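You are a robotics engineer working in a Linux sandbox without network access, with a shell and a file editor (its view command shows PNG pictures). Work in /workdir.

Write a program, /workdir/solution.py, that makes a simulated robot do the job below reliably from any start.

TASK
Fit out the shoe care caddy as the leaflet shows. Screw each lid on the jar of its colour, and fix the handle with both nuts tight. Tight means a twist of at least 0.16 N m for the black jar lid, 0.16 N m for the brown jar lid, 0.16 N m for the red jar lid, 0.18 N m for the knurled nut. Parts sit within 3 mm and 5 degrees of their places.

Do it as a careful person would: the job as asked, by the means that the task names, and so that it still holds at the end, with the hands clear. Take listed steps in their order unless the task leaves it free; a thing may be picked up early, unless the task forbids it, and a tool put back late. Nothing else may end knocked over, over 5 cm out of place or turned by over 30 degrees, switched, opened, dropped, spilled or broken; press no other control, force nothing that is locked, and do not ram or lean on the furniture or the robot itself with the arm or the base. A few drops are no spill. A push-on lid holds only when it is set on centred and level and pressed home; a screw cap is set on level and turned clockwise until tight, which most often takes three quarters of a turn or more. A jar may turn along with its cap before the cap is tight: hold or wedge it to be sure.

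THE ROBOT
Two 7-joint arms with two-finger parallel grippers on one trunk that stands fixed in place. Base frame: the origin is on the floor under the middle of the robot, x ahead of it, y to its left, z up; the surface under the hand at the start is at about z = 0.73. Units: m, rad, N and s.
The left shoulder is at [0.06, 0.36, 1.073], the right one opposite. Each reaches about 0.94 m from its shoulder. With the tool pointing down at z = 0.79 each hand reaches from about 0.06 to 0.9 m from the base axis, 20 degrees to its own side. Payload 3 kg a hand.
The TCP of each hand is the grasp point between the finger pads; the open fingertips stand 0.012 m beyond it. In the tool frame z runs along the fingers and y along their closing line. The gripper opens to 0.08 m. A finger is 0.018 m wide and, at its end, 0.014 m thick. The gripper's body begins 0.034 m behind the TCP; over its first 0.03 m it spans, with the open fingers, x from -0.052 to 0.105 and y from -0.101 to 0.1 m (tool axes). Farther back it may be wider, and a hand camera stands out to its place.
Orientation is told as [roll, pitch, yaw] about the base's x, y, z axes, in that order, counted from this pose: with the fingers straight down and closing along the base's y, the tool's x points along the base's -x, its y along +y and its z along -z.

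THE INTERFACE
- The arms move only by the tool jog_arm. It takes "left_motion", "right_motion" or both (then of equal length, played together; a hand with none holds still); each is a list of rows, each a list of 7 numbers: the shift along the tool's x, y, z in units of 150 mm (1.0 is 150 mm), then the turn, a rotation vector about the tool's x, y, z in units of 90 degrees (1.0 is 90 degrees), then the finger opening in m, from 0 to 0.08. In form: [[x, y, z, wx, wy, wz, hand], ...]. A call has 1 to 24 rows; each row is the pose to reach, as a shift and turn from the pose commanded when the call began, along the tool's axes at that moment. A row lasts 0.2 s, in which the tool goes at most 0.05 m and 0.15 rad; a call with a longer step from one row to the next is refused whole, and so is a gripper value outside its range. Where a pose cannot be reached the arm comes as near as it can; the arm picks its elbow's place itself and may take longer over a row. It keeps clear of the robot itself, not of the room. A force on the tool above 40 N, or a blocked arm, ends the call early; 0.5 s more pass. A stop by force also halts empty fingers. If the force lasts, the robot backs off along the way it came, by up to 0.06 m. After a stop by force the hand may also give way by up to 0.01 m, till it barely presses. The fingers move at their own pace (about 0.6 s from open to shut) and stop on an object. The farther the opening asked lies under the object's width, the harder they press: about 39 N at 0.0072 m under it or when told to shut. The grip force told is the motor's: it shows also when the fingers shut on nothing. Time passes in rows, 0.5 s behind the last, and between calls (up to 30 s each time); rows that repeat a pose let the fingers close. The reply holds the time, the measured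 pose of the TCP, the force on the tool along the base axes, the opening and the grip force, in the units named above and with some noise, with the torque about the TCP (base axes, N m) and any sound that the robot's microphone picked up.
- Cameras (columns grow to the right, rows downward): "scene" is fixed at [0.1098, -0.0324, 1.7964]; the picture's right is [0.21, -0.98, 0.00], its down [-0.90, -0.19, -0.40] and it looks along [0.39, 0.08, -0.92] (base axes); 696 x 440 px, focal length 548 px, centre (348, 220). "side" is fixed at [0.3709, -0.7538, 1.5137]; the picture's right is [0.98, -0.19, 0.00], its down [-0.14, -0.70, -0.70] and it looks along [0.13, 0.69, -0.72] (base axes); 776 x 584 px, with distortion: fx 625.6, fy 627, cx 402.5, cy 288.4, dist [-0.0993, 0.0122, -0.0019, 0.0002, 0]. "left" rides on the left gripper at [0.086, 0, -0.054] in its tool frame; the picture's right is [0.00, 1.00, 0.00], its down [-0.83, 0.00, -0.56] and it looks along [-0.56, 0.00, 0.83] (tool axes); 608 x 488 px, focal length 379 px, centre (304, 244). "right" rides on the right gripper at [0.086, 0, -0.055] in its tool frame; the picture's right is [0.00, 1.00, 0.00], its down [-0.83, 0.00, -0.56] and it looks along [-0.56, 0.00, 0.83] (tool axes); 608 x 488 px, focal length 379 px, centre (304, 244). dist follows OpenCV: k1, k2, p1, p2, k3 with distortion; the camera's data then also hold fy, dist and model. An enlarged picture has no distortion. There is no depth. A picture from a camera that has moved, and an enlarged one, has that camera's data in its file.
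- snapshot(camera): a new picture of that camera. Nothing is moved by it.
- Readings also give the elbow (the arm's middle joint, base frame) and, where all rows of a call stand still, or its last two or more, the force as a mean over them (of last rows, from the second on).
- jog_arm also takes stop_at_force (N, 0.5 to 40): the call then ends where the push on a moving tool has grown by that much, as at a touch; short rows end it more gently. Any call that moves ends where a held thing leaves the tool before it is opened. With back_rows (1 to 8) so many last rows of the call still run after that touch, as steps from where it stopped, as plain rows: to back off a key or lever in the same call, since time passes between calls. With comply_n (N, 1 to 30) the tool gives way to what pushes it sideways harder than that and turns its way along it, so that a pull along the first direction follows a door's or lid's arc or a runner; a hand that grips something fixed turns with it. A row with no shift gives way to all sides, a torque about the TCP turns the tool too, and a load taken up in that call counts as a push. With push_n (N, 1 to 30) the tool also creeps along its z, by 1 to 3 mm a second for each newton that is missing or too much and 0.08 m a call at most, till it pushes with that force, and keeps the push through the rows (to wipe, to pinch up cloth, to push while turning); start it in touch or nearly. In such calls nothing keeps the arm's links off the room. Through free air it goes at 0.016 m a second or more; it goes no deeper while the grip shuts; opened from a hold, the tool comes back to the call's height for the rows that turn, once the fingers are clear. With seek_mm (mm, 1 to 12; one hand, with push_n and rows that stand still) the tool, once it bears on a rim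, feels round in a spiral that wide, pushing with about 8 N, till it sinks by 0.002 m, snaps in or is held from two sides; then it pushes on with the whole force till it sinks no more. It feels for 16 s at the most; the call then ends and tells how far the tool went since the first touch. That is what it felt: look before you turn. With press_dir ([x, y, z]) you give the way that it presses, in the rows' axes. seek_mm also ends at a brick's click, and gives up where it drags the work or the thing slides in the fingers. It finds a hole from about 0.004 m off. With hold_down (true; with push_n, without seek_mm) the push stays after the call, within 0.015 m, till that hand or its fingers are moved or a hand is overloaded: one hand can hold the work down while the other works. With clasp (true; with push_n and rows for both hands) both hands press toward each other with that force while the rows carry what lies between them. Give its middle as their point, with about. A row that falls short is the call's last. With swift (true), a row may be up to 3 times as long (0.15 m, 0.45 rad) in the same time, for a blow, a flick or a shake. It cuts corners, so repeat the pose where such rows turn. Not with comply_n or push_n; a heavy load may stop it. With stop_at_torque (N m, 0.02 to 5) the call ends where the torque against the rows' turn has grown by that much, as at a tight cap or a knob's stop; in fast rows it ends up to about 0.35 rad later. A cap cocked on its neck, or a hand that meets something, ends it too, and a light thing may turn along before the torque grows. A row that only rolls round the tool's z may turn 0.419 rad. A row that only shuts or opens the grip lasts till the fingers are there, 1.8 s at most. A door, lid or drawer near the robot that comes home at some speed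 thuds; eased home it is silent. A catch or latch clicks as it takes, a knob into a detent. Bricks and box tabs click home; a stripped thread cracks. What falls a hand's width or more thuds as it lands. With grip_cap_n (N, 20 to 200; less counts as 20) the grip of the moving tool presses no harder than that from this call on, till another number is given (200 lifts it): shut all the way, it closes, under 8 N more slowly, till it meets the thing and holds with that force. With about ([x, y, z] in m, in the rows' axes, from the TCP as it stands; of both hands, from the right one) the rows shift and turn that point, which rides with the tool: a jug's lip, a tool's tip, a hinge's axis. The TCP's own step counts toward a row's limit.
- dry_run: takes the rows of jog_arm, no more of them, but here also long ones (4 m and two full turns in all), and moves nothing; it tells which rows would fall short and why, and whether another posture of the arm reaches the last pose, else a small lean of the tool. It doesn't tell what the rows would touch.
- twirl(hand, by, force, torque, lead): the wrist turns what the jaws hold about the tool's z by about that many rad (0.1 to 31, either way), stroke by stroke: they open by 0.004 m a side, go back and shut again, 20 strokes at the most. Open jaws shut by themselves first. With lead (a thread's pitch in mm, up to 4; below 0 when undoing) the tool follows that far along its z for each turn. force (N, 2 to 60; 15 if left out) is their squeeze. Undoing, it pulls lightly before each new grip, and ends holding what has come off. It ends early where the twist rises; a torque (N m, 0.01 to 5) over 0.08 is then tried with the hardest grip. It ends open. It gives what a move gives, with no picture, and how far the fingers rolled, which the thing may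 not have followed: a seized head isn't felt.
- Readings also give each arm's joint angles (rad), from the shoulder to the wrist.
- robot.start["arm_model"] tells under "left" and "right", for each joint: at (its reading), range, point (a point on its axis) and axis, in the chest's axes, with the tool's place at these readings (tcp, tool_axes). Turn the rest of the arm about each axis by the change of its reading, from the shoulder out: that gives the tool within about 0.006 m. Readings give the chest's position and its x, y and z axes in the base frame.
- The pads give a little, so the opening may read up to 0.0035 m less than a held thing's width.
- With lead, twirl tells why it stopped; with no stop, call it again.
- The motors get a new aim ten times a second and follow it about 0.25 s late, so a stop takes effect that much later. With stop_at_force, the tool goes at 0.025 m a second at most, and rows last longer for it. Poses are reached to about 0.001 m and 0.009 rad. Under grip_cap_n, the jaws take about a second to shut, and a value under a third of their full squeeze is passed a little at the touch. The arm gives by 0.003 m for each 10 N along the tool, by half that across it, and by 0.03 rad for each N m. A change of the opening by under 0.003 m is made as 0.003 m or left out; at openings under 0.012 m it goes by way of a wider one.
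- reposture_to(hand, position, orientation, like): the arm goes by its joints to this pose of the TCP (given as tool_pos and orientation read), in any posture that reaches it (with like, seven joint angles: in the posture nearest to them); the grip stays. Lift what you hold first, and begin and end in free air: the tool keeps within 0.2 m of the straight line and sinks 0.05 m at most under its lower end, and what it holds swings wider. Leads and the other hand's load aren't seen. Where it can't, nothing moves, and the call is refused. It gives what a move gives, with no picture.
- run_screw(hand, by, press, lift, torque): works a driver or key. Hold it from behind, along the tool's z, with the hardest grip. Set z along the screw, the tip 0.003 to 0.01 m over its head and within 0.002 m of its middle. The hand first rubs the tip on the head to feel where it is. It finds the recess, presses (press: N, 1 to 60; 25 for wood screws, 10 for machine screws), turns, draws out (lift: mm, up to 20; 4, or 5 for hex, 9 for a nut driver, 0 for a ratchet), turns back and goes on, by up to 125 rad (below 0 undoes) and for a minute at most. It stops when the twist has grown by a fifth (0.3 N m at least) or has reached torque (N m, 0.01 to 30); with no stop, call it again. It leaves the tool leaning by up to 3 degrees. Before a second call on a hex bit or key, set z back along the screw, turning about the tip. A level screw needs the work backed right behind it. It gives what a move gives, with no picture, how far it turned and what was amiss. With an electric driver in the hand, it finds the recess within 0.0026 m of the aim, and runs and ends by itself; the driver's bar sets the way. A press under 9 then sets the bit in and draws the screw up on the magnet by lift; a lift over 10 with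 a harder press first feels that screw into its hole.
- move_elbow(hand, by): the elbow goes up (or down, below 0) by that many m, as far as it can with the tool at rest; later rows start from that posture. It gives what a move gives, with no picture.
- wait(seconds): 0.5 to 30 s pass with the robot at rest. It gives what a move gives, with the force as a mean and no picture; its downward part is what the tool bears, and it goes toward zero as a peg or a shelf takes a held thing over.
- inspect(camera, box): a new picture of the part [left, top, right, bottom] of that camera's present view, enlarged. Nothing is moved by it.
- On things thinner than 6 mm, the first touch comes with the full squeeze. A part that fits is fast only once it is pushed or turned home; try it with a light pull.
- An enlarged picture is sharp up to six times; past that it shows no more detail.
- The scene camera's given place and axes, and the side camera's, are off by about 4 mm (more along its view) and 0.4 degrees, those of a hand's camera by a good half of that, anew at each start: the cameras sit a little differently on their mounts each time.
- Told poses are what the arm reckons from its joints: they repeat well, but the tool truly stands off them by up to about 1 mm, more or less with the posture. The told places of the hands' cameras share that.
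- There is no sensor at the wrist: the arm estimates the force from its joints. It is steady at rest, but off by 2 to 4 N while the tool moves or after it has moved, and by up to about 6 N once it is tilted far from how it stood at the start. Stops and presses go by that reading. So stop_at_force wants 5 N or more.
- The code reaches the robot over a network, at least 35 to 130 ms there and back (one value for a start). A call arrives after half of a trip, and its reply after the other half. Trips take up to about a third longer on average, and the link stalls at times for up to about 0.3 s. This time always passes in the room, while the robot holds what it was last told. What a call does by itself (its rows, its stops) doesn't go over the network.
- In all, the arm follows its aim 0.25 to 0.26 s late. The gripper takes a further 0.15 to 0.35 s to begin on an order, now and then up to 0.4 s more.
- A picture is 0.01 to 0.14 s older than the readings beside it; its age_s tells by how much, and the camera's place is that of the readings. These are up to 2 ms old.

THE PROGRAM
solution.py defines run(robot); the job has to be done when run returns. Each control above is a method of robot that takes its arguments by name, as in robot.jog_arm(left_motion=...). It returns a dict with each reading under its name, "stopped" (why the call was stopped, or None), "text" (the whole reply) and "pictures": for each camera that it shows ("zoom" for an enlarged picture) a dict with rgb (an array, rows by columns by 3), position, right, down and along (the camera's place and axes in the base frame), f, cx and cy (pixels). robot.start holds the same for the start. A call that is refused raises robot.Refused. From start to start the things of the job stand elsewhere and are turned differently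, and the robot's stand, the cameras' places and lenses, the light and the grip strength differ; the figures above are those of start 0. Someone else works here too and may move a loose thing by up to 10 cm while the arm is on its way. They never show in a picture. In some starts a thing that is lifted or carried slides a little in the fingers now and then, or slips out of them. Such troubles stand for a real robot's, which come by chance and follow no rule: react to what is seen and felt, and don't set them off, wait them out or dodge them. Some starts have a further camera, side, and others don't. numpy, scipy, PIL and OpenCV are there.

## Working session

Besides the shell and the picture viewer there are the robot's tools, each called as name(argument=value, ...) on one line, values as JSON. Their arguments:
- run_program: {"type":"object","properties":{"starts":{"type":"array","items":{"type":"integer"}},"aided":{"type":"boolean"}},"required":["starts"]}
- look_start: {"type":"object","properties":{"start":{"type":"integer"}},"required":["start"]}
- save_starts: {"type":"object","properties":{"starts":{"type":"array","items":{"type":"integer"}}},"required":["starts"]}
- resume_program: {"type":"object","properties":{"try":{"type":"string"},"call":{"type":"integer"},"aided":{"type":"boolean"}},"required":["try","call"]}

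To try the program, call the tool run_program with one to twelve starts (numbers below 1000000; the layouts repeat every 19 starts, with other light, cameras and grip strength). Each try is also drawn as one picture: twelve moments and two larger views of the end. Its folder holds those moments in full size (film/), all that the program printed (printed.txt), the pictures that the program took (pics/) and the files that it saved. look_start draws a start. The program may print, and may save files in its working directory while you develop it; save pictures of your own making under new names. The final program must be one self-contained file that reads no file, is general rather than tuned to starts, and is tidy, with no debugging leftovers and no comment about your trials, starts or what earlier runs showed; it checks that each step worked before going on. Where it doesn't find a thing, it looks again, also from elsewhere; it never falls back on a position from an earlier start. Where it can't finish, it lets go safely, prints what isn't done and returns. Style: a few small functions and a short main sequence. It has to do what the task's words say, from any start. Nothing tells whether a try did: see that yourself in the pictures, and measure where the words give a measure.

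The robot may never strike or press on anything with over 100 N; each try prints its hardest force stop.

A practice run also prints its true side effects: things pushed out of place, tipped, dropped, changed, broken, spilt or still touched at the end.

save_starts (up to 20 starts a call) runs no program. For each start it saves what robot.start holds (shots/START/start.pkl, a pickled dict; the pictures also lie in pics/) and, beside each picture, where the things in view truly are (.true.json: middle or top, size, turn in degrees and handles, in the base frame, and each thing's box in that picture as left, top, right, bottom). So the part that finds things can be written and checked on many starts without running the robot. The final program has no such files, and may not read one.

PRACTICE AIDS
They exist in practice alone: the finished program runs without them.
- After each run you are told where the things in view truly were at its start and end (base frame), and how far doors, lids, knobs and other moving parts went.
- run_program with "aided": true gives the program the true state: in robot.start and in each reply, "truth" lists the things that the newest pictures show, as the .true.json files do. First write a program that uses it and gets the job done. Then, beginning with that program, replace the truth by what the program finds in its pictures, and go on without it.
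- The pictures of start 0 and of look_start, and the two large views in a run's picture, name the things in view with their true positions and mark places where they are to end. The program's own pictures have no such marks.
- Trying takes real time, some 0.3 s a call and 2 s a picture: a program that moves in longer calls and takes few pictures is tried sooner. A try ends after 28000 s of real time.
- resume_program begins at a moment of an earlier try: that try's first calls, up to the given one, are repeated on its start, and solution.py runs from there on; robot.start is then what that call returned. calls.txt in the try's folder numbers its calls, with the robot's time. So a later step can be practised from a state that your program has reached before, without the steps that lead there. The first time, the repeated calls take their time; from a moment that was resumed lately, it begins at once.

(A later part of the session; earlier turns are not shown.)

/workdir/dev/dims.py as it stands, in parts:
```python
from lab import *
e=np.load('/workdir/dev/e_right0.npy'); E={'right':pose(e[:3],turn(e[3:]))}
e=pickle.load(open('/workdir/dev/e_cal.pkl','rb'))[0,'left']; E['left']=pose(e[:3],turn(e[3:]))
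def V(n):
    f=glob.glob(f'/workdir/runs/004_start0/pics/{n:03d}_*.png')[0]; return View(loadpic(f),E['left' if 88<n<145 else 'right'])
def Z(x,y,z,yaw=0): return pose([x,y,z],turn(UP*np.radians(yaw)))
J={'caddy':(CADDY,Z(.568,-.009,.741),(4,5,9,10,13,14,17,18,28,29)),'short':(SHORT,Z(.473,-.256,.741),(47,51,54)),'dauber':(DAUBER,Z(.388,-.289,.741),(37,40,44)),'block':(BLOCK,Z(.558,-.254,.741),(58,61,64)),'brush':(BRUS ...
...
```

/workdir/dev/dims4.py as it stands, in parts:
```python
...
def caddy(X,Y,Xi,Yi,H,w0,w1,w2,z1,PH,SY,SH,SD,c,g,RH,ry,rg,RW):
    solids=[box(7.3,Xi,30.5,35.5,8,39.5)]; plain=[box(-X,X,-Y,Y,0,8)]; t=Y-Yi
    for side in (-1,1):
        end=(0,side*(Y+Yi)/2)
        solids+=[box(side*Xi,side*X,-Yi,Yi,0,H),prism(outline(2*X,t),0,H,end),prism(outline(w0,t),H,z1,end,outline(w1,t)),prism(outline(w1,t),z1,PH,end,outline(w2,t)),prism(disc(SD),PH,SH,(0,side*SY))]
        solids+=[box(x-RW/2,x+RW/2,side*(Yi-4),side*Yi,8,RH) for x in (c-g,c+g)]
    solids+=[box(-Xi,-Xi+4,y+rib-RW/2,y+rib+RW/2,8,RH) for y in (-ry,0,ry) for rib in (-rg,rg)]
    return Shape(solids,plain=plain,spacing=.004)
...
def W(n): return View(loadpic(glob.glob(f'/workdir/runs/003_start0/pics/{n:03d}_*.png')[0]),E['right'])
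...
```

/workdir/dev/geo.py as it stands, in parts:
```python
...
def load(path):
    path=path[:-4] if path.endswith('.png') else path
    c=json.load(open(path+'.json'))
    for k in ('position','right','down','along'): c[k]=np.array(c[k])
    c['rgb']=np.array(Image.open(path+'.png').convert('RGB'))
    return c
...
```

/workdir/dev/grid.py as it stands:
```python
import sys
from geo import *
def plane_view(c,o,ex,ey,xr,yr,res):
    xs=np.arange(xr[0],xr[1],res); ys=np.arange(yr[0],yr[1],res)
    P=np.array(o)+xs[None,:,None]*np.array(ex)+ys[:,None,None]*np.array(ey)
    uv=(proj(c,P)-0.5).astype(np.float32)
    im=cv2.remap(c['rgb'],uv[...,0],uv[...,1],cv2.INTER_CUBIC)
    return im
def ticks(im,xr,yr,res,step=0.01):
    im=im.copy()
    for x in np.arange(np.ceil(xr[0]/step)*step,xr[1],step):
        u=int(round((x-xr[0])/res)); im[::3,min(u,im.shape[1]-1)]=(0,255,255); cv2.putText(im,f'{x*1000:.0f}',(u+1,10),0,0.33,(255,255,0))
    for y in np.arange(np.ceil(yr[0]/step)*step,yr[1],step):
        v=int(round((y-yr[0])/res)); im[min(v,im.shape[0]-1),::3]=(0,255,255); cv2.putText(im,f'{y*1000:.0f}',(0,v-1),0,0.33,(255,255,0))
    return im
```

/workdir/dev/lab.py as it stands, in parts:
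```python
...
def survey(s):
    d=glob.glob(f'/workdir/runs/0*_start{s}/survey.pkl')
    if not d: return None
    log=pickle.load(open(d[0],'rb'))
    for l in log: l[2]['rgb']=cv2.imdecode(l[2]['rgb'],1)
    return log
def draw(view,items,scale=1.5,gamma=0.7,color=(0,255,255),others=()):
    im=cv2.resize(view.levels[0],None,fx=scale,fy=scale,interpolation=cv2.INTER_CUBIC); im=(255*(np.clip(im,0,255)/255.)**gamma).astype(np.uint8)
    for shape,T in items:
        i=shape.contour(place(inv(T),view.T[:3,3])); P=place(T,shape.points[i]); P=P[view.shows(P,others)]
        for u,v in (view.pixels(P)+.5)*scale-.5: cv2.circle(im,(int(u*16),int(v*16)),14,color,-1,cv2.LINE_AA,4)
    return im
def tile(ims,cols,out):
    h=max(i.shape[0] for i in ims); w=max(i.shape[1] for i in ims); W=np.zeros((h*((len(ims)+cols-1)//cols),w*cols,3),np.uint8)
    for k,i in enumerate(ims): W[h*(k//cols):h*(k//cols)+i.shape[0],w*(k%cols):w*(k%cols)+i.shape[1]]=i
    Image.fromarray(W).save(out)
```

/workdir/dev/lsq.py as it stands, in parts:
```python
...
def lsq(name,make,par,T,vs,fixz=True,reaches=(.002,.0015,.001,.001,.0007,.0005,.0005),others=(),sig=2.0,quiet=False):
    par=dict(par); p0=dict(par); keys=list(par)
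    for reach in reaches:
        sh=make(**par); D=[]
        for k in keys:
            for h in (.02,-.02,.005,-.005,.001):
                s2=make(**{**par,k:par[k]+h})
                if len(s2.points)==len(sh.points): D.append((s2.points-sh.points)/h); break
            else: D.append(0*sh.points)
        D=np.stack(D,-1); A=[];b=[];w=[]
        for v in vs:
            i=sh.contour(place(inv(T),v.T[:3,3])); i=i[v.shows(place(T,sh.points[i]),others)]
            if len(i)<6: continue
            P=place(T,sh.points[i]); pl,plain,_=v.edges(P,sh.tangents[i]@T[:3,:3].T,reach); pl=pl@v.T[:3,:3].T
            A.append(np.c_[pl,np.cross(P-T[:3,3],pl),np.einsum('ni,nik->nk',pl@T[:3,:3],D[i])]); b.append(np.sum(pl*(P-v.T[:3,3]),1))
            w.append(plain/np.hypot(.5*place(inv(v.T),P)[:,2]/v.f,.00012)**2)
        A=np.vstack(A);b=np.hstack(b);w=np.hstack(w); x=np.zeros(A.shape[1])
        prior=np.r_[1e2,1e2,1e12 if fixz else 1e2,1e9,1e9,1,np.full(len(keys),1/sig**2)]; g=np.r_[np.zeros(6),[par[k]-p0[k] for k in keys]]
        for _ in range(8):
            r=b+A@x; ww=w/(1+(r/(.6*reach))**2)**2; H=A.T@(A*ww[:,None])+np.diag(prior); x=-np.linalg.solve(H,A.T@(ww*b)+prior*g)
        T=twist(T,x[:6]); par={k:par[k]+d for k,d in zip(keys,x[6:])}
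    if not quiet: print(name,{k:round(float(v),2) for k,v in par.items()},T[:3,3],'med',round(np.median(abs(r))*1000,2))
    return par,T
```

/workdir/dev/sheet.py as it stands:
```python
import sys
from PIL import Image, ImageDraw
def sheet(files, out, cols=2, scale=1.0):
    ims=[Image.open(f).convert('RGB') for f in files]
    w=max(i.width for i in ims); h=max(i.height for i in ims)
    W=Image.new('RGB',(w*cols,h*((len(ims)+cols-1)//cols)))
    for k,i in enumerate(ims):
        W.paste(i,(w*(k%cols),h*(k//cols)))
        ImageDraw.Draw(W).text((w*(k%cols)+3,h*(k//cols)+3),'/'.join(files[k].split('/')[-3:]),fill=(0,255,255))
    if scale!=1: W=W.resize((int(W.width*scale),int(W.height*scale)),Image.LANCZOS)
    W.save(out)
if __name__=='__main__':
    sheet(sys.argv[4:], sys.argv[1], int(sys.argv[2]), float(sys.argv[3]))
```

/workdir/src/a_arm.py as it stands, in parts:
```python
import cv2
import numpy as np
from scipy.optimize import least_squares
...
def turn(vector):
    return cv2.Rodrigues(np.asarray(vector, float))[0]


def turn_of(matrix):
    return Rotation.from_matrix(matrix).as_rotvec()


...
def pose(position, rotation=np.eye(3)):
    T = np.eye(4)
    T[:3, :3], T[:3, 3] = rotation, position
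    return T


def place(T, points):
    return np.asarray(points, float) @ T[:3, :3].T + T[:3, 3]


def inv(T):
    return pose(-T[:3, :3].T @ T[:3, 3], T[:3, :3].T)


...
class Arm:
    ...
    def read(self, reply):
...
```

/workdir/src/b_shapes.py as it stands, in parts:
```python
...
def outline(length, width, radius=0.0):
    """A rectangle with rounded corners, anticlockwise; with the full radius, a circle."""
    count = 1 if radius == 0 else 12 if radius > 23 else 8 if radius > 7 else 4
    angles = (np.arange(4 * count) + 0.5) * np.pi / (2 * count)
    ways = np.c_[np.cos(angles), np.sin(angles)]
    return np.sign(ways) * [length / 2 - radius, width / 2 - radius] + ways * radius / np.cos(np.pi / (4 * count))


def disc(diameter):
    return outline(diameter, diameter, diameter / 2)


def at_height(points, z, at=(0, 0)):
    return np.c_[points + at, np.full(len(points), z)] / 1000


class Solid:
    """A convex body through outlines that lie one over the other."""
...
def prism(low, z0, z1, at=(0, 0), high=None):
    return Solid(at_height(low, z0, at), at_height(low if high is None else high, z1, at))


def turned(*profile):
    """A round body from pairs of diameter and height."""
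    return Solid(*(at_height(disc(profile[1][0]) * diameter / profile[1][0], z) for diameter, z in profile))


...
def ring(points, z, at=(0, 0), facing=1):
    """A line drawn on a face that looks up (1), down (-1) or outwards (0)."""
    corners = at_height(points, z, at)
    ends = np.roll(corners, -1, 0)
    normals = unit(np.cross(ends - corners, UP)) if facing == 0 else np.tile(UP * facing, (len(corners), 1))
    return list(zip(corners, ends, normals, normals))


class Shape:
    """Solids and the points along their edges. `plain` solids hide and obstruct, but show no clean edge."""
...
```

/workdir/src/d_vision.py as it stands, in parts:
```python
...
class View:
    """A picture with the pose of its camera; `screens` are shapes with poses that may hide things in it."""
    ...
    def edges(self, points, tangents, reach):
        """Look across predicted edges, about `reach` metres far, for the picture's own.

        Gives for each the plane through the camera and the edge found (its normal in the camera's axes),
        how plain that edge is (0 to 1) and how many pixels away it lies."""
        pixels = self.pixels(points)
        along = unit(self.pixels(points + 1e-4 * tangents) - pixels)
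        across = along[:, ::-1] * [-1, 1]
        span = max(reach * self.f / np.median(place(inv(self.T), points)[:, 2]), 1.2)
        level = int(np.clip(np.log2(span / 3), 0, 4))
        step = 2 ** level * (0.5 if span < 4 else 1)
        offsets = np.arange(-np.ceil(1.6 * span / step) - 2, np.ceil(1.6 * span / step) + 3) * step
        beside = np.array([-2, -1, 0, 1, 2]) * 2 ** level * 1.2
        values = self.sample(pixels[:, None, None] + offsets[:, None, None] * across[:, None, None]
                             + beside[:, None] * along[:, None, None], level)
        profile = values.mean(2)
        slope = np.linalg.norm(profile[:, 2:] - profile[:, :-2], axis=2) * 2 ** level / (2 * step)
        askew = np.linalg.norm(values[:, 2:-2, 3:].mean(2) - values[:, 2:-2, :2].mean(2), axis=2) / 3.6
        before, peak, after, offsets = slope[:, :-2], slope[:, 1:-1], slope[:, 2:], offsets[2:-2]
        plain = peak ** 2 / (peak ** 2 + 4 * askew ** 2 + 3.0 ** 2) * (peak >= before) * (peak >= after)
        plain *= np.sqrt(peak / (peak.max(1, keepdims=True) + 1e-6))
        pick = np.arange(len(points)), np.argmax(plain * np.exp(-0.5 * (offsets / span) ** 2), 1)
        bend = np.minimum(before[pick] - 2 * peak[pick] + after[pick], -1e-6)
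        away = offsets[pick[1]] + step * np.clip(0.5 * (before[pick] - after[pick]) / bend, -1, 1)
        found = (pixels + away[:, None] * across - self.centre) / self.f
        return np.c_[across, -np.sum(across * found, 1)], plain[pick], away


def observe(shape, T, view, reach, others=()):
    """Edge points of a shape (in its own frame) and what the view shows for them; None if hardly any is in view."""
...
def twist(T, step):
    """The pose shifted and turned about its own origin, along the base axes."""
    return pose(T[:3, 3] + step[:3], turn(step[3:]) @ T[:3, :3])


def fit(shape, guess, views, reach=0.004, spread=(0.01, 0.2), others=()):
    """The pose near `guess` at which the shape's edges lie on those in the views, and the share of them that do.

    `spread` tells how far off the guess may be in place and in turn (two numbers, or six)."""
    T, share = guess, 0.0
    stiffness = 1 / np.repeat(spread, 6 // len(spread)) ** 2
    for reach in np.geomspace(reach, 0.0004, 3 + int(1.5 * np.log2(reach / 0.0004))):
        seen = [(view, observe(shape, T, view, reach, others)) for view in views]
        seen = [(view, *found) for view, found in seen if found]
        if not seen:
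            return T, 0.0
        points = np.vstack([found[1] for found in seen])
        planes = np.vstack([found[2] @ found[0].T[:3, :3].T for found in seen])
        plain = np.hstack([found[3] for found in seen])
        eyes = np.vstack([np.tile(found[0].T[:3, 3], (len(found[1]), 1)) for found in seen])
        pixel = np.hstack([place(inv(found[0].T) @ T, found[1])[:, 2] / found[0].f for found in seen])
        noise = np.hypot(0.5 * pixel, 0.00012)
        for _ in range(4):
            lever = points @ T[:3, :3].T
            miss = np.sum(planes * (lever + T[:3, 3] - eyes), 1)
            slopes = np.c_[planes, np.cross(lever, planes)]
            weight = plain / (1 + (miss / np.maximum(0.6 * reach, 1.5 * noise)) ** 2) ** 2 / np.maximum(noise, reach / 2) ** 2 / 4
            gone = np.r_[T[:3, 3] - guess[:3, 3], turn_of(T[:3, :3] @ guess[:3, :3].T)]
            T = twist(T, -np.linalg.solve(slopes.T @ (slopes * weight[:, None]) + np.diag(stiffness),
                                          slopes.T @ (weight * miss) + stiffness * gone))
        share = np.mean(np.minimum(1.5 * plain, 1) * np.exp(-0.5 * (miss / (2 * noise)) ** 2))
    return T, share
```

```bash
cd /workdir/dev; python3 - <<'E'
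import re
s=open('dims.py').read()
s=s.replace("e=np.load('/workdir/dev/e_right0.npy');","e=pickle.load(open('/workdir/dev/e_cal.pkl','rb'))[0,'right'];")
open('dims.py','w').write(s)
E
cat > dims6.py <<'E'
from dims4 import *
from lsq import lsq
print(pickle.load(open('/workdir/dev/e_cal.pkl','rb')))
vs=[V(n) for n in (4,28,29,5,9,10,13,14,17,18,22,23,33,34)]
p,T=lsq('caddy',caddy,dict(X=71.3,Y=151.3,Xi=62.5,Yi=135.5,H=40,w0=66,w1=35,w2=30,z1=78,PH=118,SY=143.5,SH=143,SD=6,c=4.2,g=4.4,RH=38,ry=69,rg=4.4,RW=3),Z(.569,-.009,.7415),vs)
ims=[draw(v,[(caddy(**p),T)],1.2) for v in (vs[0],vs[3],vs[1],vs[2])]
tile(ims,2,'/workdir/pics/a.png')
def go(name,make,par,T,vs,**k):
    T,s=fit(make(**par),T,vs,.004,(.005,.005,.001,.01,.01,.1),k.get('others',())); return lsq(name,make,par,pose([*T[:2,3],.7415],T[:3,:3]),vs,**k)
go('handle',handle,dict(a=26,b=311,h=7,p=143.5,H=14),Z(.3853,-.009,.7415),[W(n) for n in (23,24,19,11)])
go('long',long,dict(a=5.2,b=270,H=44,ry=69,rg=4.4,RW=3,RD=4,RH=32,R0=5),Z(.443,-.009,.7415),[W(n) for n in (15,16,23,24)])
go('block',block,dict(a=48,b=94,h=12.8,p=33,H=44),Z(.558,-.254,.7415),[V(n) for n in J['block'][2]])
go('brush',brush,dict(a=48,b=156,r=17.5,z0=22,z1=40,c=4,H=45),Z(.591,-.3902,.7415,95),[V(n) for n in J['brush'][2]])
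go('short',short,dict(a=63,b=5,H=44),Z(.4728,-.2562,.7415),[V(n) for n in J['short'][2]])
go('dauber',dauber,dict(S=12,F=22.5,f0=72,f1=79),Z(.3888,-.2885,.7415),[V(n) for n in J['dauber'][2]],others=[(Shape([box(-14,14,-75,75,0,25)]),Z(.3888,-.2885,.742))])
E
python3 dims6.py; grep -n "" ../truth_all.txt | head -24
```

```text
{(0, 'right'): array([-0.0008,  0.0009,  0.0028,  0.0014, -0.0014, -0.0012]), (0, 'left'): array([ 0.0005, -0.0011, -0.0003, -0.0044, -0.0016, -0.0023]), (1, 'right'): array([-0.0013, -0.001 ,  0.0022,  0.0028,  0.0038,  0.0035]), (1, 'left'): array([ 0.0005, -0.0019,  0.0015, -0.0033, -0.0024, -0.0001]), (5, 'right'): array([ 0.0014,  0.0004, -0.0006, -0.0024,  0.002 , -0.0012]), (5, 'left'): array([ 0.0006,  0.    , -0.0003,  0.0023, -0.0009,  0.0028]), (10, 'right'): array([-0.0004, -0.001 , -0.0012, -0.0005, -0.0047, -0.0052]), (10, 'left'): array([-0.0005,  0.    , -0.0029, -0.0001,  0.0015, -0.0001])}
caddy {'X': 71.21, 'Y': 151.1, 'Xi': 62.68, 'Yi': 135.68, 'H': 39.9, 'w0': 67.24, 'w1': 37.42, 'w2': 30.05, 'z1': 75.25, 'PH': 118.21, 'SY': 143.56, 'SH': 142.15, 'SD': 4.07, 'c': 3.98, 'g': 4.32, 'RH': 38.11, 'ry': 69.05, 'rg': 4.41, 'RW': 2.98} [ 0.5688 -0.0095  0.7415] med 0.2
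handle {'a': 25.72, 'b': 310.53, 'h': 7.62, 'p': 143.39, 'H': 13.77} [ 0.3865 -0.0099  0.7415] med 0.1
long {'a': 5.04, 'b': 269.14, 'H': 42.15, 'ry': 69.01, 'rg': 4.41, 'RW': 2.73, 'RD': 3.84, 'RH': 29.14, 'R0': 1.57} [ 0.4437 -0.0098  0.7415] med 0.09
block {'a': 48.5, 'b': 94.11, 'h': 12.75, 'p': 33.03, 'H': 44.16} [ 0.5587 -0.2542  0.7415] med 0.15
brush {'a': 48.07, 'b': 156.32, 'r': 17.89, 'z0': 24.46, 'z1': 41.3, 'c': 3.99, 'H': 45.41} [ 0.5917 -0.3915  0.7415] med 0.11
short {'a': 62.3, 'b': 5.19, 'H': 43.83} [ 0.4737 -0.2565  0.7415] med 0.19
dauber {'S': 11.6, 'F': 22.66, 'f0': 74.55, 'f1': 80.91} [ 0.3885 -0.2898  0.7415] med 0.13
1:--- 0
2:   black cream dauber [0.388, -0.234, 0.789] [0.023, 0.023, 0.096] -90.0 0 [0.741, 0.837] {}
3:   black cream jar [0.621, 0.393, 0.763] [0.055, 0.055, 0.05] 10.0 24 [0.727, 0.798] {}
4:   black jar lid [0.655, 0.239, 0.748] [0.056, 0.056, 0.014] -113.0 0 [0.741, 0.755] {}
5:   brown cream dauber [0.388, -0.289, 0.789] [0.023, 0.023, 0.096] -90.0 0 [0.741, 0.837] {}
6:   brown cream jar [0.527, 0.347, 0.766] [0.055, 0.055, 0.05] -124.0 0 [0.741, 0.79] {}
7:   brown jar lid [0.538, 0.236, 0.748] [0.056, 0.056, 0.014] -90.0 0 [0.741, 0.755] {}
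8:   caddy handle [0.385, -0.009, 0.748] [0.311, 0.026, 0.014] -90.0 0 [0.741, 0.755] {}
9:   dauber block [0.558, -0.254, 0.763] [0.094, 0.048, 0.044] -90.0 0 [0.741, 0.785] {}
10:   horsehair brush [0.591, -0.391, 0.763] [0.156, 0.048, 0.045] -175.0 0 [0.741, 0.786] {}
11:   long divider [0.441, -0.009, 0.763] [0.27, 0.009, 0.044] -90.0 0 [0.741, 0.785] {}
12:   red cream dauber [0.388, -0.344, 0.789] [0.023, 0.023, 0.096] -90.0 0 [0.741, 0.837] {}
13:   red cream jar [0.375, 0.398, 0.762] [0.055, 0.055, 0.05] -29.0 19 [0.726, 0.797] {}
14:   shine sponge [0.724, -0.301, 0.754] [0.056, 0.056, 0.048] 131.0 0 [0.73, 0.778] {}
15:   short divider [0.473, -0.298, 0.763] [0.005, 0.063, 0.044] -90.0 0 [0.741, 0.785] {}
16:   short divider [0.473, -0.256, 0.763] [0.005, 0.063, 0.044] -90.0 0 [0.741, 0.785] {}
17:   short divider [0.473, -0.214, 0.763] [0.005, 0.063, 0.044] -90.0 0 [0.741, 0.785] {}
18:--- 1
19:   black cream dauber [0.388, -0.284, 0.789] [0.023, 0.023, 0.096] -90.0 0 [0.741, 0.837] {}
20:   black cream jar [0.63, 0.348, 0.761] [0.055, 0.055, 0.05] -96.0 18 [0.728, 0.794] {}
21:   black jar lid [0.667, 0.205, 0.748] [0.056, 0.056, 0.014] -173.0 0 [0.741, 0.755] {}
22:   brown cream dauber [0.388, -0.339, 0.789] [0.023, 0.023, 0.096] -90.0 0 [0.741, 0.837] {}
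23:   brown cream jar [0.538, 0.286, 0.766] [0.055, 0.055, 0.05] -90.0 0 [0.741, 0.79] {}
24:   brown jar lid [0.528, 0.159, 0.748] [0.056, 0.056, 0.014] -105.0 0 [0.741, 0.755] {}
```

View /workdir/pics/a.png

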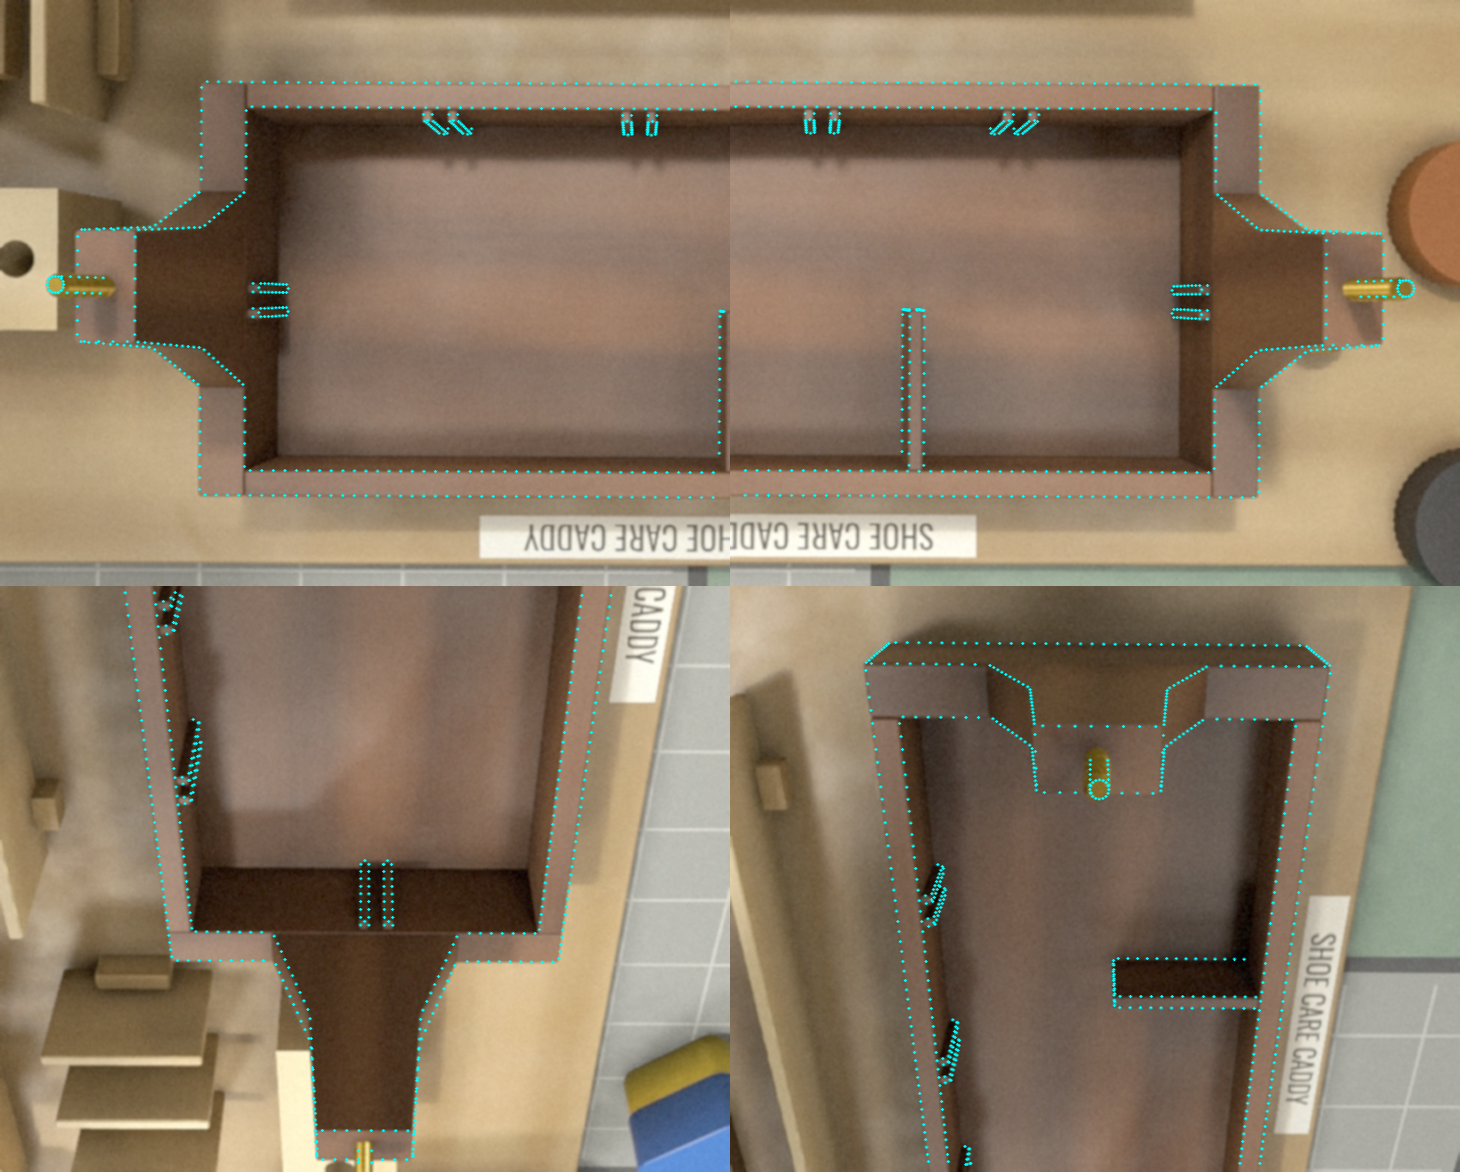

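```bash
cd /workdir; ls runs/005_start0/pics | head -80 | tr '\n' ' '; cat dev/fing.py | head -40; python3 dev/sheet.py pics/a.png 2 1.0 start0/pics/000_side.png shots/0/pics/*right.png
```

```text
000_left.json 000_left.png 000_right.json 000_right.png 000_scene.json 000_scene.png 000_side.json 000_side.png 006_right.json 006_right.png 009_right.json 009_right.png 013_right.json 013_right.png 017_right.json 017_right.png 020_right.json 020_right.png 024_right.json 024_right.png 027_right.json 027_right.png 031_right.json 031_right.png 034_right.json 034_right.png 038_right.json 038_right.png 041_right.json 041_right.png 045_right.json 045_right.png 050_right.json 050_right.png 051_zoom.json 051_zoom.png 052_zoom.json 052_zoom.png 055_right.json 055_right.png 056_zoom.json 056_zoom.png 058_right.json 058_right.png 059_zoom.json 059_zoom.png 066_left.json 066_left.png 070_left.json 070_left.png 074_left.json 074_left.png 078_left.json 078_left.png 081_left.json 081_left.png 085_left.json 085_left.png 088_left.json 088_left.png 092_left.json 092_left.png 096_left.json 096_left.png 099_left.json 099_left.png 103_left.json 103_left.png 107_left.json 107_left.png 112_left.json 112_left.png 113_zoom.json 113_zoom.png 114_zoom.json 114_zoom.png 116_left.json 116_left.png 117_zoom.json 117_zoom.png from ba import *
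from grid import *
import pickle
src=open('ba_caddy.py').read(); exec(src[src.index('def model'):src.index('par=dict')])
E=pickle.load(open('e_cal.pkl','rb')); rows=[]
for s in (0,1,5,10):
    log,truth=pickle.load(open(f'../runs/005_start{s}/cal.pkl','rb')); ld=truth[0]['centre']; row=[]
    for side in ('right','left'):
        cams=[l[2] for l in log if l[0]==side and l[1]=='caddy']
        par=dict(x=ld[0]+.127,y=ld[1],z=.7412,yaw=0,X=.07125,Y=.15125,Xi=.0626,Yi=.1355,H=.040,F=.008,Pw=.01505,PH=.118,Qx=.0073,Q0=.0308,Q1=.0352,QH=.0395)
        p,e,world=bundle(cams,model,par,['x','y','z','yaw'],[0.002,0.0012,0.001],e0=E[s,side],verbose=False,step=0.005)
        l=[l for l in log if l[0]==side and l[1]=='fingers'][-1]; c=corr(l[2],e); T=l[3]
        xr,yr=(-.026,.026),(-.018,.012)
        im=plane_view(c,T[:3,3]+.009*T[:3,0],T[:3,1],-T[:3,2],xr,yr,.00008); im=(255*(im/255.)**0.5).astype(np.uint8)
        row.append(ticks(im,xr,yr,.00008,.004))
        if s==0 and side=='right':
            ims=[]
            for f in ('004','005'):
                cc=corr(load(f'../runs/004_start0/pics/{f}_zoom'),e); q,_,_=bundle([cc],model,p,['x','y','z','yaw'],[0.003,0.0012,0.001],fit_cam=False,verbose=False)
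                R=Rot.from_euler('z',q['yaw']).as_matrix(); o=np.array([q['x'],q['y'],q['z']+.038])
                for xr,yr in ((((-.08,.01),(-.075,-.05)),((-.155,-.11),(-.01,.015))) if f=='004' else (((-.01,.08),(-.075,-.05)),((.11,.155),(-.01,.015)))):
                    im=plane_view(cc,o,R[:,1],R[:,0],xr,yr,.0001); ims.append(ticks((255*(im/255.)**0.5).astype(np.uint8),xr,yr,.0001,.004))
            Image.fromarray(np.vstack([np.hstack(ims[:2])[:,:1349],np.hstack(ims[2:])[:,:1349]])).save('../pics/b.png')
    rows.append(np.hstack(row))
Image.fromarray(np.vstack(rows)).save('../pics/a.png')
```

```bash
cd /workdir; python3 dev/sheet.py pics/a.png 3 0.9 runs/005_start0/pics/050_right.png runs/005_start0/pics/055_right.png runs/005_start0/pics/058_right.png runs/005_start0/pics/051_zoom.png runs/005_start0/pics/056_zoom.png runs/005_start0/pics/059_zoom.png; cat dev/tail_cal.py | sed -n 1,40p
```

```text
def proj(c, P):
    d = np.array(P)-c['position']; z = d@c['along']
    return np.array([c['cx']+c['f']*(d@c['right'])/z, c['cy']+c['f']*(d@c['down'])/z])
def zoom(robot, cam, c, P, half):
    u,v = proj(c,P); z=(np.array(P)-c['position'])@c['along']; h=half*c['f']/z
    H,W=c['rgb'].shape[:2]; hv=h*H/W
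    return robot.inspect(camera=cam, box=[max(0,u-h),max(0,v-hv),min(W,u+h),min(H,v+hv)])
CAM=np.array([0.086,0,-0.054]); ALONG=np.array([-0.5628,0,0.8266])
def run(robot):
    import pickle
    log=[]
    L, R = Arm(robot,'left'), Arm(robot,'right')
    ld = [t for t in robot.start['truth'] if t['name']=='long divider'][0]['centre']
    x,y = ld[0]+0.128,ld[1]
    def snap(A,tag,box=None):
        r=robot.inspect(camera=A.side,box=box) if box else robot.snapshot(camera=A.side)
        c=r['pictures']['zoom' if box else A.side]
        log.append((A.side,tag,{k:v for k,v in c.items()},A.T.copy(),A.q.copy(),A.opening)); return c
    def sw(A,T):
        t=A.reply['clock']; A.swing(T); print(A.side,'swing',round(A.reply['clock']-t,1),(A.T[:3,3]-T[:3,3]).round(4),(A.q-A.posture(T)[0]).round(2),A.reply['stopped']); A.wait(0.8); print('   ',(A.T[:3,3]-T[:3,3]).round(4), turn_of(A.T[:3,:3]@T[:3,:3].T).round(4))
    sw(L,pose([0.45,0.33,1.1],downward(0)))
    for A,s in ((R,1),(L,-1)):
        for dx,dy,z,yaw,pitch in ((-.05,0,1.0,0,0),(-.05,0,1.0,.7*s,0),(-.05,0,1.0,1.4*s,0),(-.05,0,1.0,-.7*s,0),(-.06,0,1.1,0,0),(-.03,0,.93,0,0),(-.03,-.1*s,.96,0,0),(-.03,.08*s,.96,0,0),(0.0,0,1.02,0,.5),(0,0,.93,1.57*s,0),(0,-.1*s,1.0,1.57*s,0),(0.03,0,1.0,3.14,0)):
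            sw(A,pose([x+dx,y+dy,z],downward(yaw,pitch))); snap(A,'caddy')
        print(A.reply['text'])
        sw(A,pose([x-0.02,y-s*0.25,1.0],downward(0,0.597)))
        for op in (0.08,0.04,0.014):
            A.jog(A.T,jaws=op,rest=6); snap(A,'fingers')
            if op<0.05: snap(A,'fingers',[184,295,424,488])
            else: snap(A,'fingers',[30,320,210,465]); snap(A,'fingers',[398,320,578,465])
        A.jog(A.T,jaws=0.08)
        sw(A,pose([0.45,-s*0.36,1.1],downward(0)))
    pickle.dump((log,robot.start['truth']),open('cal.pkl','wb'))
```

View /workdir/pics/a.png

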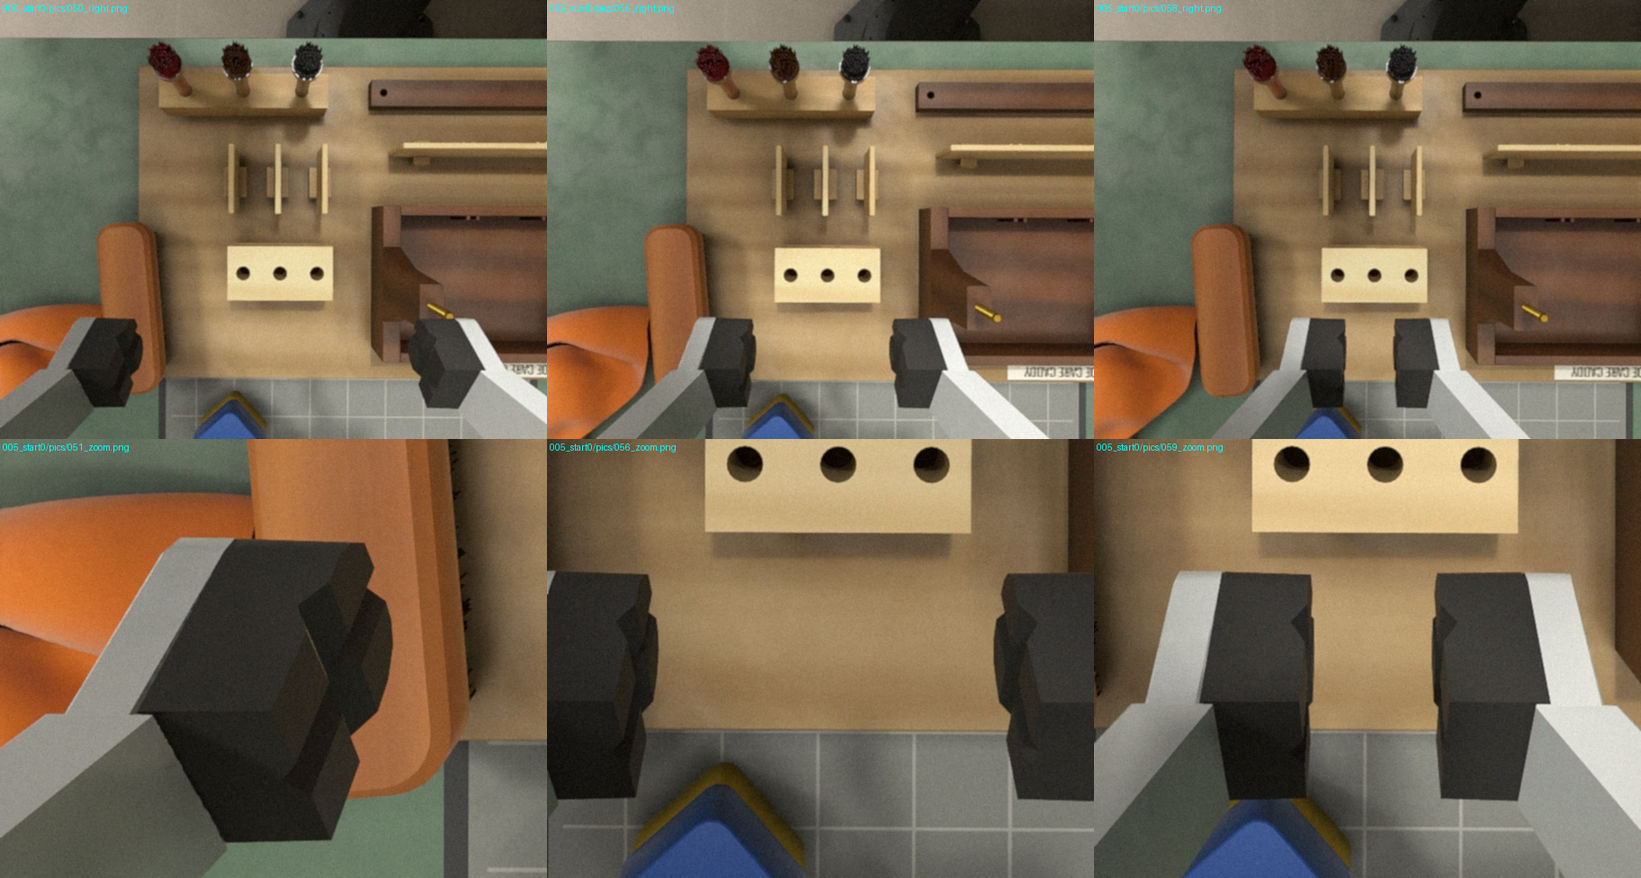

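```bash
cd /workdir/dev; cat > spread.py <<'E'
from lab import *
import collections
R=collections.defaultdict(list)
for s in range(19):
    t=json.load(open(glob.glob(f'../shots/{s}/**/*scene.true.json',recursive=True)[0]))
    t=t if isinstance(t,list) else t.get('things',t)
    if s==0: print(t[0])
    ld=[x for x in t if x['name']=='long divider'][0]['centre']; c=np.array([ld[0]+.127,ld[1]])
    R['caddy'].append((*(c*1000).round().astype(int),0))
    for x in t: R[x['name']].append((*((np.array(x['centre'][:2])-c)*1000).round().astype(int),int(x.get('tilt',x.get('tilt_deg',0)) or 0)))
for k,v in R.items():
    if 'divider' in k or 'cream dauber' in k: continue
    print(k,' '.join(f'{a},{b}'+(f'/{c}' if c else '') for a,b,c in v))
E
python3 spread.py
```

```text
{'name': 'long divider', 'centre': [0.441, -0.009, 0.763], 'size': [0.27, 0.009, 0.044], 'yaw': -90.0, 'tilt': 0, 'foot_top_z': [0.741, 0.785], 'box': [307, 261, 446, 297]}
caddy 568,-9 568,-59 518,41 518,-109 568,91 518,41 568,41 468,-109 468,91 468,-109 618,-59 518,-59 668,-59 518,-9 568,-9 468,41 618,-9 618,-9 668,-59
black cream jar 53,402/24 62,407/18 131,349/14 101,406/19 130,368/14 122,323/18 72,330 64,304 132,374/13 90,369 127,362/15 60,345 123,344/18 126,324/16 86,389 54,407/18 93,403/22 103,348 46,370
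brown cream jar -41,356 -30,345 -42,366 -52,405/20 -43,378 12,359 -19,388 -30,345 -52,324 -30,345 -27,384 -37,357 3,326 -23,375 -9,311 -30,345 -21,373 -27,367 -30,345
red cream jar -193,407/19 -132,330 -139,324 -228,377/22 -210,312 -120,345 -106,330 -211,377 -160,356 -120,345 -118,364 -129,377 -182,368 -120,345 -91,311 -158,383 -120,345 -128,374 -113,322
dauber block -10,-245 -10,-245 74,-201 -5,-314 -10,-245 98,-355 56,-260 171,-134 -13,-221 -10,-245 159,-10 -83,-369 -10,-245 -10,-245 -10,-245 -10,-245 -10,-245 -10,-245 84,-366
shine sponge 156,-292 133,-8/18 159,-99 156,-168 147,-42 122,-269/14 144,18 21,-258 157,-80 75,-275 131,-236/15 135,-180/13 132,-160/14 150,-103 159,-154 146,25 158,-245 146,-182 123,-218/15
horsehair brush 23,-382 5,-352 55,-340 171,-57/19 124,-352/7 -73,-362 5,-352 5,-352 5,-352 5,-352 34,-347 95,-354 5,-352 5,-352 121,-300/8 5,-352 16,-352 5,-352 -67,-354
caddy handle -183,0 -183,0 -183,0 -204,-13 -183,0 -183,0 -183,0 -183,0 -183,0 -183,0 -183,0 -200,-31 -183,0 -185,24 -183,0 -183,0 -183,0 -183,0 -183,0
black jar lid 87,248 99,264 108,233/23 113,282/19 83,233 96,229 121,175/15 124,204/14 50,293 65,225 91,211 124,133/14 94,217 67,202 117,196/17 60,245 60,245 86,244 111,276/20
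brown jar lid -30,245 -40,218 -3,222 -30,245 -26,203 -30,245 -38,237 -20,222 -30,245 118,63/17 -30,245 -30,245 -5,225 -30,245 33,233 -28,263 -39,231 -33,230 -27,210
```

```bash
cd /workdir; cat > src/c_parts.py <<'E'


def caddy_shape():
    """Origin under its middle, x to the back, y to the left."""
    solids, plain = [box(7.3, 62.6, 30.5, 35.5, 8, 39.5)], [box(-71.2, 71.2, -151.2, 151.2, 0, 8)]
    for side in (-1, 1):
        end = (0, side * 143.4)
        solids += [box(side * 62.6, side * 71.2, -135.6, 135.6, 0, 40), prism(outline(142.4, 15.6), 0, 40, end),
                   prism(outline(67.2, 15.6), 40, 75.2, end, outline(37.4, 15.6)),
                   prism(outline(37.4, 15.6), 75.2, 118.2, end, outline(30, 15.6)), prism(disc(5.6), 118.2, 142.2, end)]
        solids += [box(x - 1.5, x + 1.5, side * 131.6, side * 135.6, 8, 38) for x in (-0.4, 8.4)]
    solids += [box(-62.6, -58.6, y + rib - 1.5, y + rib + 1.5, 8, 38) for y in (-69, 0, 69) for rib in (-4.4, 4.4)]
    return Shape(solids, plain=plain, spacing=0.004)


@functools.cache
def hand_shape(opening):
    """The gripper with its camera and wrist, in the tool frame; the opening in whole mm."""
    solids = [Solid(*(at_height(outline(*size), z) for z, size in ((-105, (64, 204, 20)), (-64, (48, 206, 20)), (-34, (38, 204, 18))))),
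              box(-52, -25, -20, 20, -85, -47), box(74, 110, -13, 13, -85, -47), box(25, 80, -6, 6, -95, -68),
              prism(disc(100), -310, -105)]
    for side in (-1, 1):
        slabs = [at_height(outline(width, thick), z, (0, side * (opening + thick) / 2))
                 for z, width, thick in ((-34, 21, 26), (-9, 18, 17), (TIP * 1000, 18, 14))]
        solids += [Solid(*slabs[:2]), Solid(*slabs[1:])]
    return Shape(solids, spacing=0.004)


TIP = 0.011
CADDY = caddy_shape()
LONG = Shape([prism(outline(5, 269.5), 0, 44)]
             + [box(-6.4, -2.5, y + rib - 1.4, y + rib + 1.4, 0, 30) for y in (-69, 0, 69) for rib in (-4.4, 4.4)])
SHORT = Shape([prism(outline(62.6, 5), 0, 44)], spacing=0.002)
JAR = Shape([turned((51, 0), (54.7, 2.2), (54.7, 35.7)), prism(disc(49), 35.7, 50)], [ring(disc(43.6), 50)])
LID = Shape([turned((56.3, 0), (54, 13.9))])
SPONGE = Shape([prism(outline(56, 56, 8.5), 0, 48)], [ring(outline(56, 56, 8.5), 22.5, facing=0)])
BRUSH = Shape([Solid(*(at_height(outline(48 - cut, 156 - cut, 18 - cut / 2), z) for z, cut in ((24, 0), (41, 0), (45, 8))))],
              plain=[prism(outline(40, 144, 14), 0, 24)])
BLOCK = Shape([prism(outline(48.2, 94), 0, 44)], [ring(disc(12.8), 44, (0, y)) for y in (-33, 0, 33)])
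DAUBER = Shape([prism(disc(11.6), 0, 69), prism(disc(22.7), 74.5, 81)], plain=[prism(disc(21), 81, 96)], spacing=0.002)
HANDLE = Shape([prism(outline(25.8, 310.6), 0, 14)], [ring(disc(7.6), 14, (0, y)) for y in (-143.4, 143.4)])
NUT = Shape([turned((25.5, 5), (25.5, 14.2), (22, 15.5))], [ring(disc(6.6), 15.5)], [prism(disc(14), 0, 5)], spacing=0.002)
E
python3 - <<'E'
s=open('/workdir/src/a_arm.py').read()
s=s.replace("import cv2\n","import functools\n\nimport cv2\n",1)
open('/workdir/src/a_arm.py','w').write(s)
s=open('/workdir/src/d_vision.py').read()
i=s.index('def fit(')
s=s[:i]+'''def fit(shape, guess, views, reach=0.004, spread=(0.01, 0.2), others=(), mount=None):
    """The pose near `guess` at which the shape's edges lie on those in the views, and the share of them that do.

    `spread` tells how far off the guess may be in place and in turn (two numbers, or six).
    With `mount`, the like for the camera on its hand, the views are corrected as well."""
    T, share, slip = guess, 0.0, np.zeros(6)
    stiffness = 1 / np.r_[np.repeat(spread, 6 // len(spread)), np.repeat(mount or (1e-9, 1e-9), 3)] ** 2
    for reach in np.geomspace(reach, 0.0004, 3 + int(1.5 * np.log2(reach / 0.0004))):
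        seen = [(view, *found) for view in views for found in [observe(shape, T, view, reach, others)] if found]
        if not seen:
            return T, 0.0
        points, lines, plain = (np.concatenate([found[column] for found in seen]) for column in (1, 2, 3))
        for _ in range(4):
            local = np.vstack([place(inv(view.T) @ T, spots) for view, spots, *_ in seen])
            planes = np.vstack([normals @ view.T[:3, :3].T for view, _, normals, _ in seen])
            noise = np.hypot(0.5 * local[:, 2] / np.hstack([np.full(len(spots), view.f) for view, spots, *_ in seen]), 0.00012)
            miss = np.sum(lines * local, 1)
            slopes = np.c_[planes, np.cross(points @ T[:3, :3].T, planes), -lines, np.cross(lines, local)]
            weight = plain / (1 + (miss / np.maximum(0.6 * reach, 1.5 * noise)) ** 2) ** 2 / np.maximum(noise, reach / 2) ** 2 / 4
            gone = np.r_[T[:3, 3] - guess[:3, 3], turn_of(T[:3, :3] @ guess[:3, :3].T), slip]
            step = -np.linalg.solve(slopes.T @ (slopes * weight[:, None]) + np.diag(stiffness), slopes.T @ (weight * miss) + stiffness * gone)
            T, slip = twist(T, step[:6]), slip + step[6:]
            for view in views if mount else ():
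                view.T = view.T @ pose(step[6:9], turn(step[9:]))
        share = np.mean(np.minimum(1.5 * plain, 1) * np.exp(-0.5 * (miss / (2 * noise)) ** 2))
    return T, share
'''
s=s.replace('''        Gives for each the plane through the camera and the edge found (its normal in the camera's axes),
        how plain that edge is (0 to 1) and how many pixels away it lies."""''','''        Gives for each the plane through the camera and the edge found (its normal in the camera's axes)
        and how plain that edge is (0 to 1)."""''').replace("plain[pick], away\n","plain[pick]\n")
open('/workdir/src/d_vision.py','w').write(s)
E
sed -i 's/pl,plain,_=v.edges/pl,plain=v.edges/' dev/lsq.py
cat > dev/t_cal.py <<'E'
from lab import *
E=pickle.load(open('e_cal.pkl','rb'))
for s in range(19):
    log=survey(s)
    if not log: continue
    ld=[t for t in log[0][-1] if t['name']=='long divider'][0]['centre']; out=[]
    for side in ('right','left'):
        vs=[View(l[2],screens=[(hand_shape(80),l[3])]) for l in log if l[0]==side and l[1]=='caddy']
        t=time.time(); T,sh=fit(CADDY,pose([ld[0]+.127+.003,ld[1]-.003,.741]),vs,.005,(.01,.01,.004,.004,.004,.03),mount=(.002,.004))
        C=inv(vs[0].told)@vs[0].T
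        out.append(f"{((T[:3,3]-[ld[0]+.127,ld[1],.741])*1000).round(1)} {(turn_of(T[:3,:3])*1000).round(1)} {sh:.2f} C{(C[:3,3]*1000).round(1)}")
    print(s,' | '.join(out))
print(time.time()-t)
E
cd dev; python3 t_cal.py
```

```text
0 [ 3. -3.  0.] [0. 0. 0.] 0.00 C[0. 0. 0.] | [ 3. -3.  0.] [0. 0. 0.] 0.00 C[0. 0. 0.]
1 [ 3. -3.  0.] [0. 0. 0.] 0.00 C[0. 0. 0.] | [ 3. -3.  0.] [0. 0. 0.] 0.00 C[0. 0. 0.]
2 [ 3. -3.  0.] [0. 0. 0.] 0.00 C[0. 0. 0.] | [ 3. -3.  0.] [0. 0. 0.] 0.00 C[0. 0. 0.]
3 [ 3. -3.  0.] [0. 0. 0.] 0.00 C[0. 0. 0.] | [ 3. -3.  0.] [0. 0. 0.] 0.00 C[0. 0. 0.]
4 [ 3. -3.  0.] [0. 0. 0.] 0.00 C[0. 0. 0.] | [ 3. -3.  0.] [0. 0. 0.] 0.00 C[0. 0. 0.]
5 [ 3. -3.  0.] [0. 0. 0.] 0.00 C[0. 0. 0.] | [ 3. -3.  0.] [0. 0. 0.] 0.00 C[0. 0. 0.]
6 [ 3. -3.  0.] [0. 0. 0.] 0.00 C[0. 0. 0.] | [ 3. -3.  0.] [0. 0. 0.] 0.00 C[0. 0. 0.]
7 [ 3. -3.  0.] [0. 0. 0.] 0.00 C[0. 0. 0.] | [ 3. -3.  0.] [0. 0. 0.] 0.00 C[0. 0. 0.]
8 [ 3. -3.  0.] [0. 0. 0.] 0.00 C[0. 0. 0.] | [ 3. -3.  0.] [0. 0. 0.] 0.00 C[0. 0. 0.]
9 [ 3. -3.  0.] [0. 0. 0.] 0.00 C[0. 0. 0.] | [ 3. -3.  0.] [0. 0. 0.] 0.00 C[0. 0. 0.]
10 [ 3. -3.  0.] [0. 0. 0.] 0.00 C[0. 0. 0.] | [ 3. -3.  0.] [0. 0. 0.] 0.00 C[0. 0. 0.]
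11 [ 3. -3.  0.] [0. 0. 0.] 0.00 C[0. 0. 0.] | [ 3. -3.  0.] [0. 0. 0.] 0.00 C[0. 0. 0.]
13 [ 3. -3.  0.] [0. 0. 0.] 0.00 C[0. 0. 0.] | [ 3. -3.  0.] [0. 0. 0.] 0.00 C[0. 0. 0.]
14 [ 3. -3.  0.] [0. 0. 0.] 0.00 C[0. 0. 0.] | [ 3. -3.  0.] [0. 0. 0.] 0.00 C[0. 0. 0.]
15 [ 3. -3.  0.] [0. 0. 0.] 0.00 C[0. 0. 0.] | [ 3. -3.  0.] [0. 0. 0.] 0.00 C[0. 0. 0.]
16 [ 3. -3.  0.] [0. 0. 0.] 0.00 C[0. 0. 0.] | [ 3. -3.  0.] [0. 0. 0.] 0.00 C[0. 0. 0.]
17 [ 3. -3.  0.] [0. 0. 0.] 0.00 C[0. 0. 0.] | [ 3. -3.  0.] [0. 0. 0.] 0.00 C[0. 0. 0.]
0.01690983772277832
```

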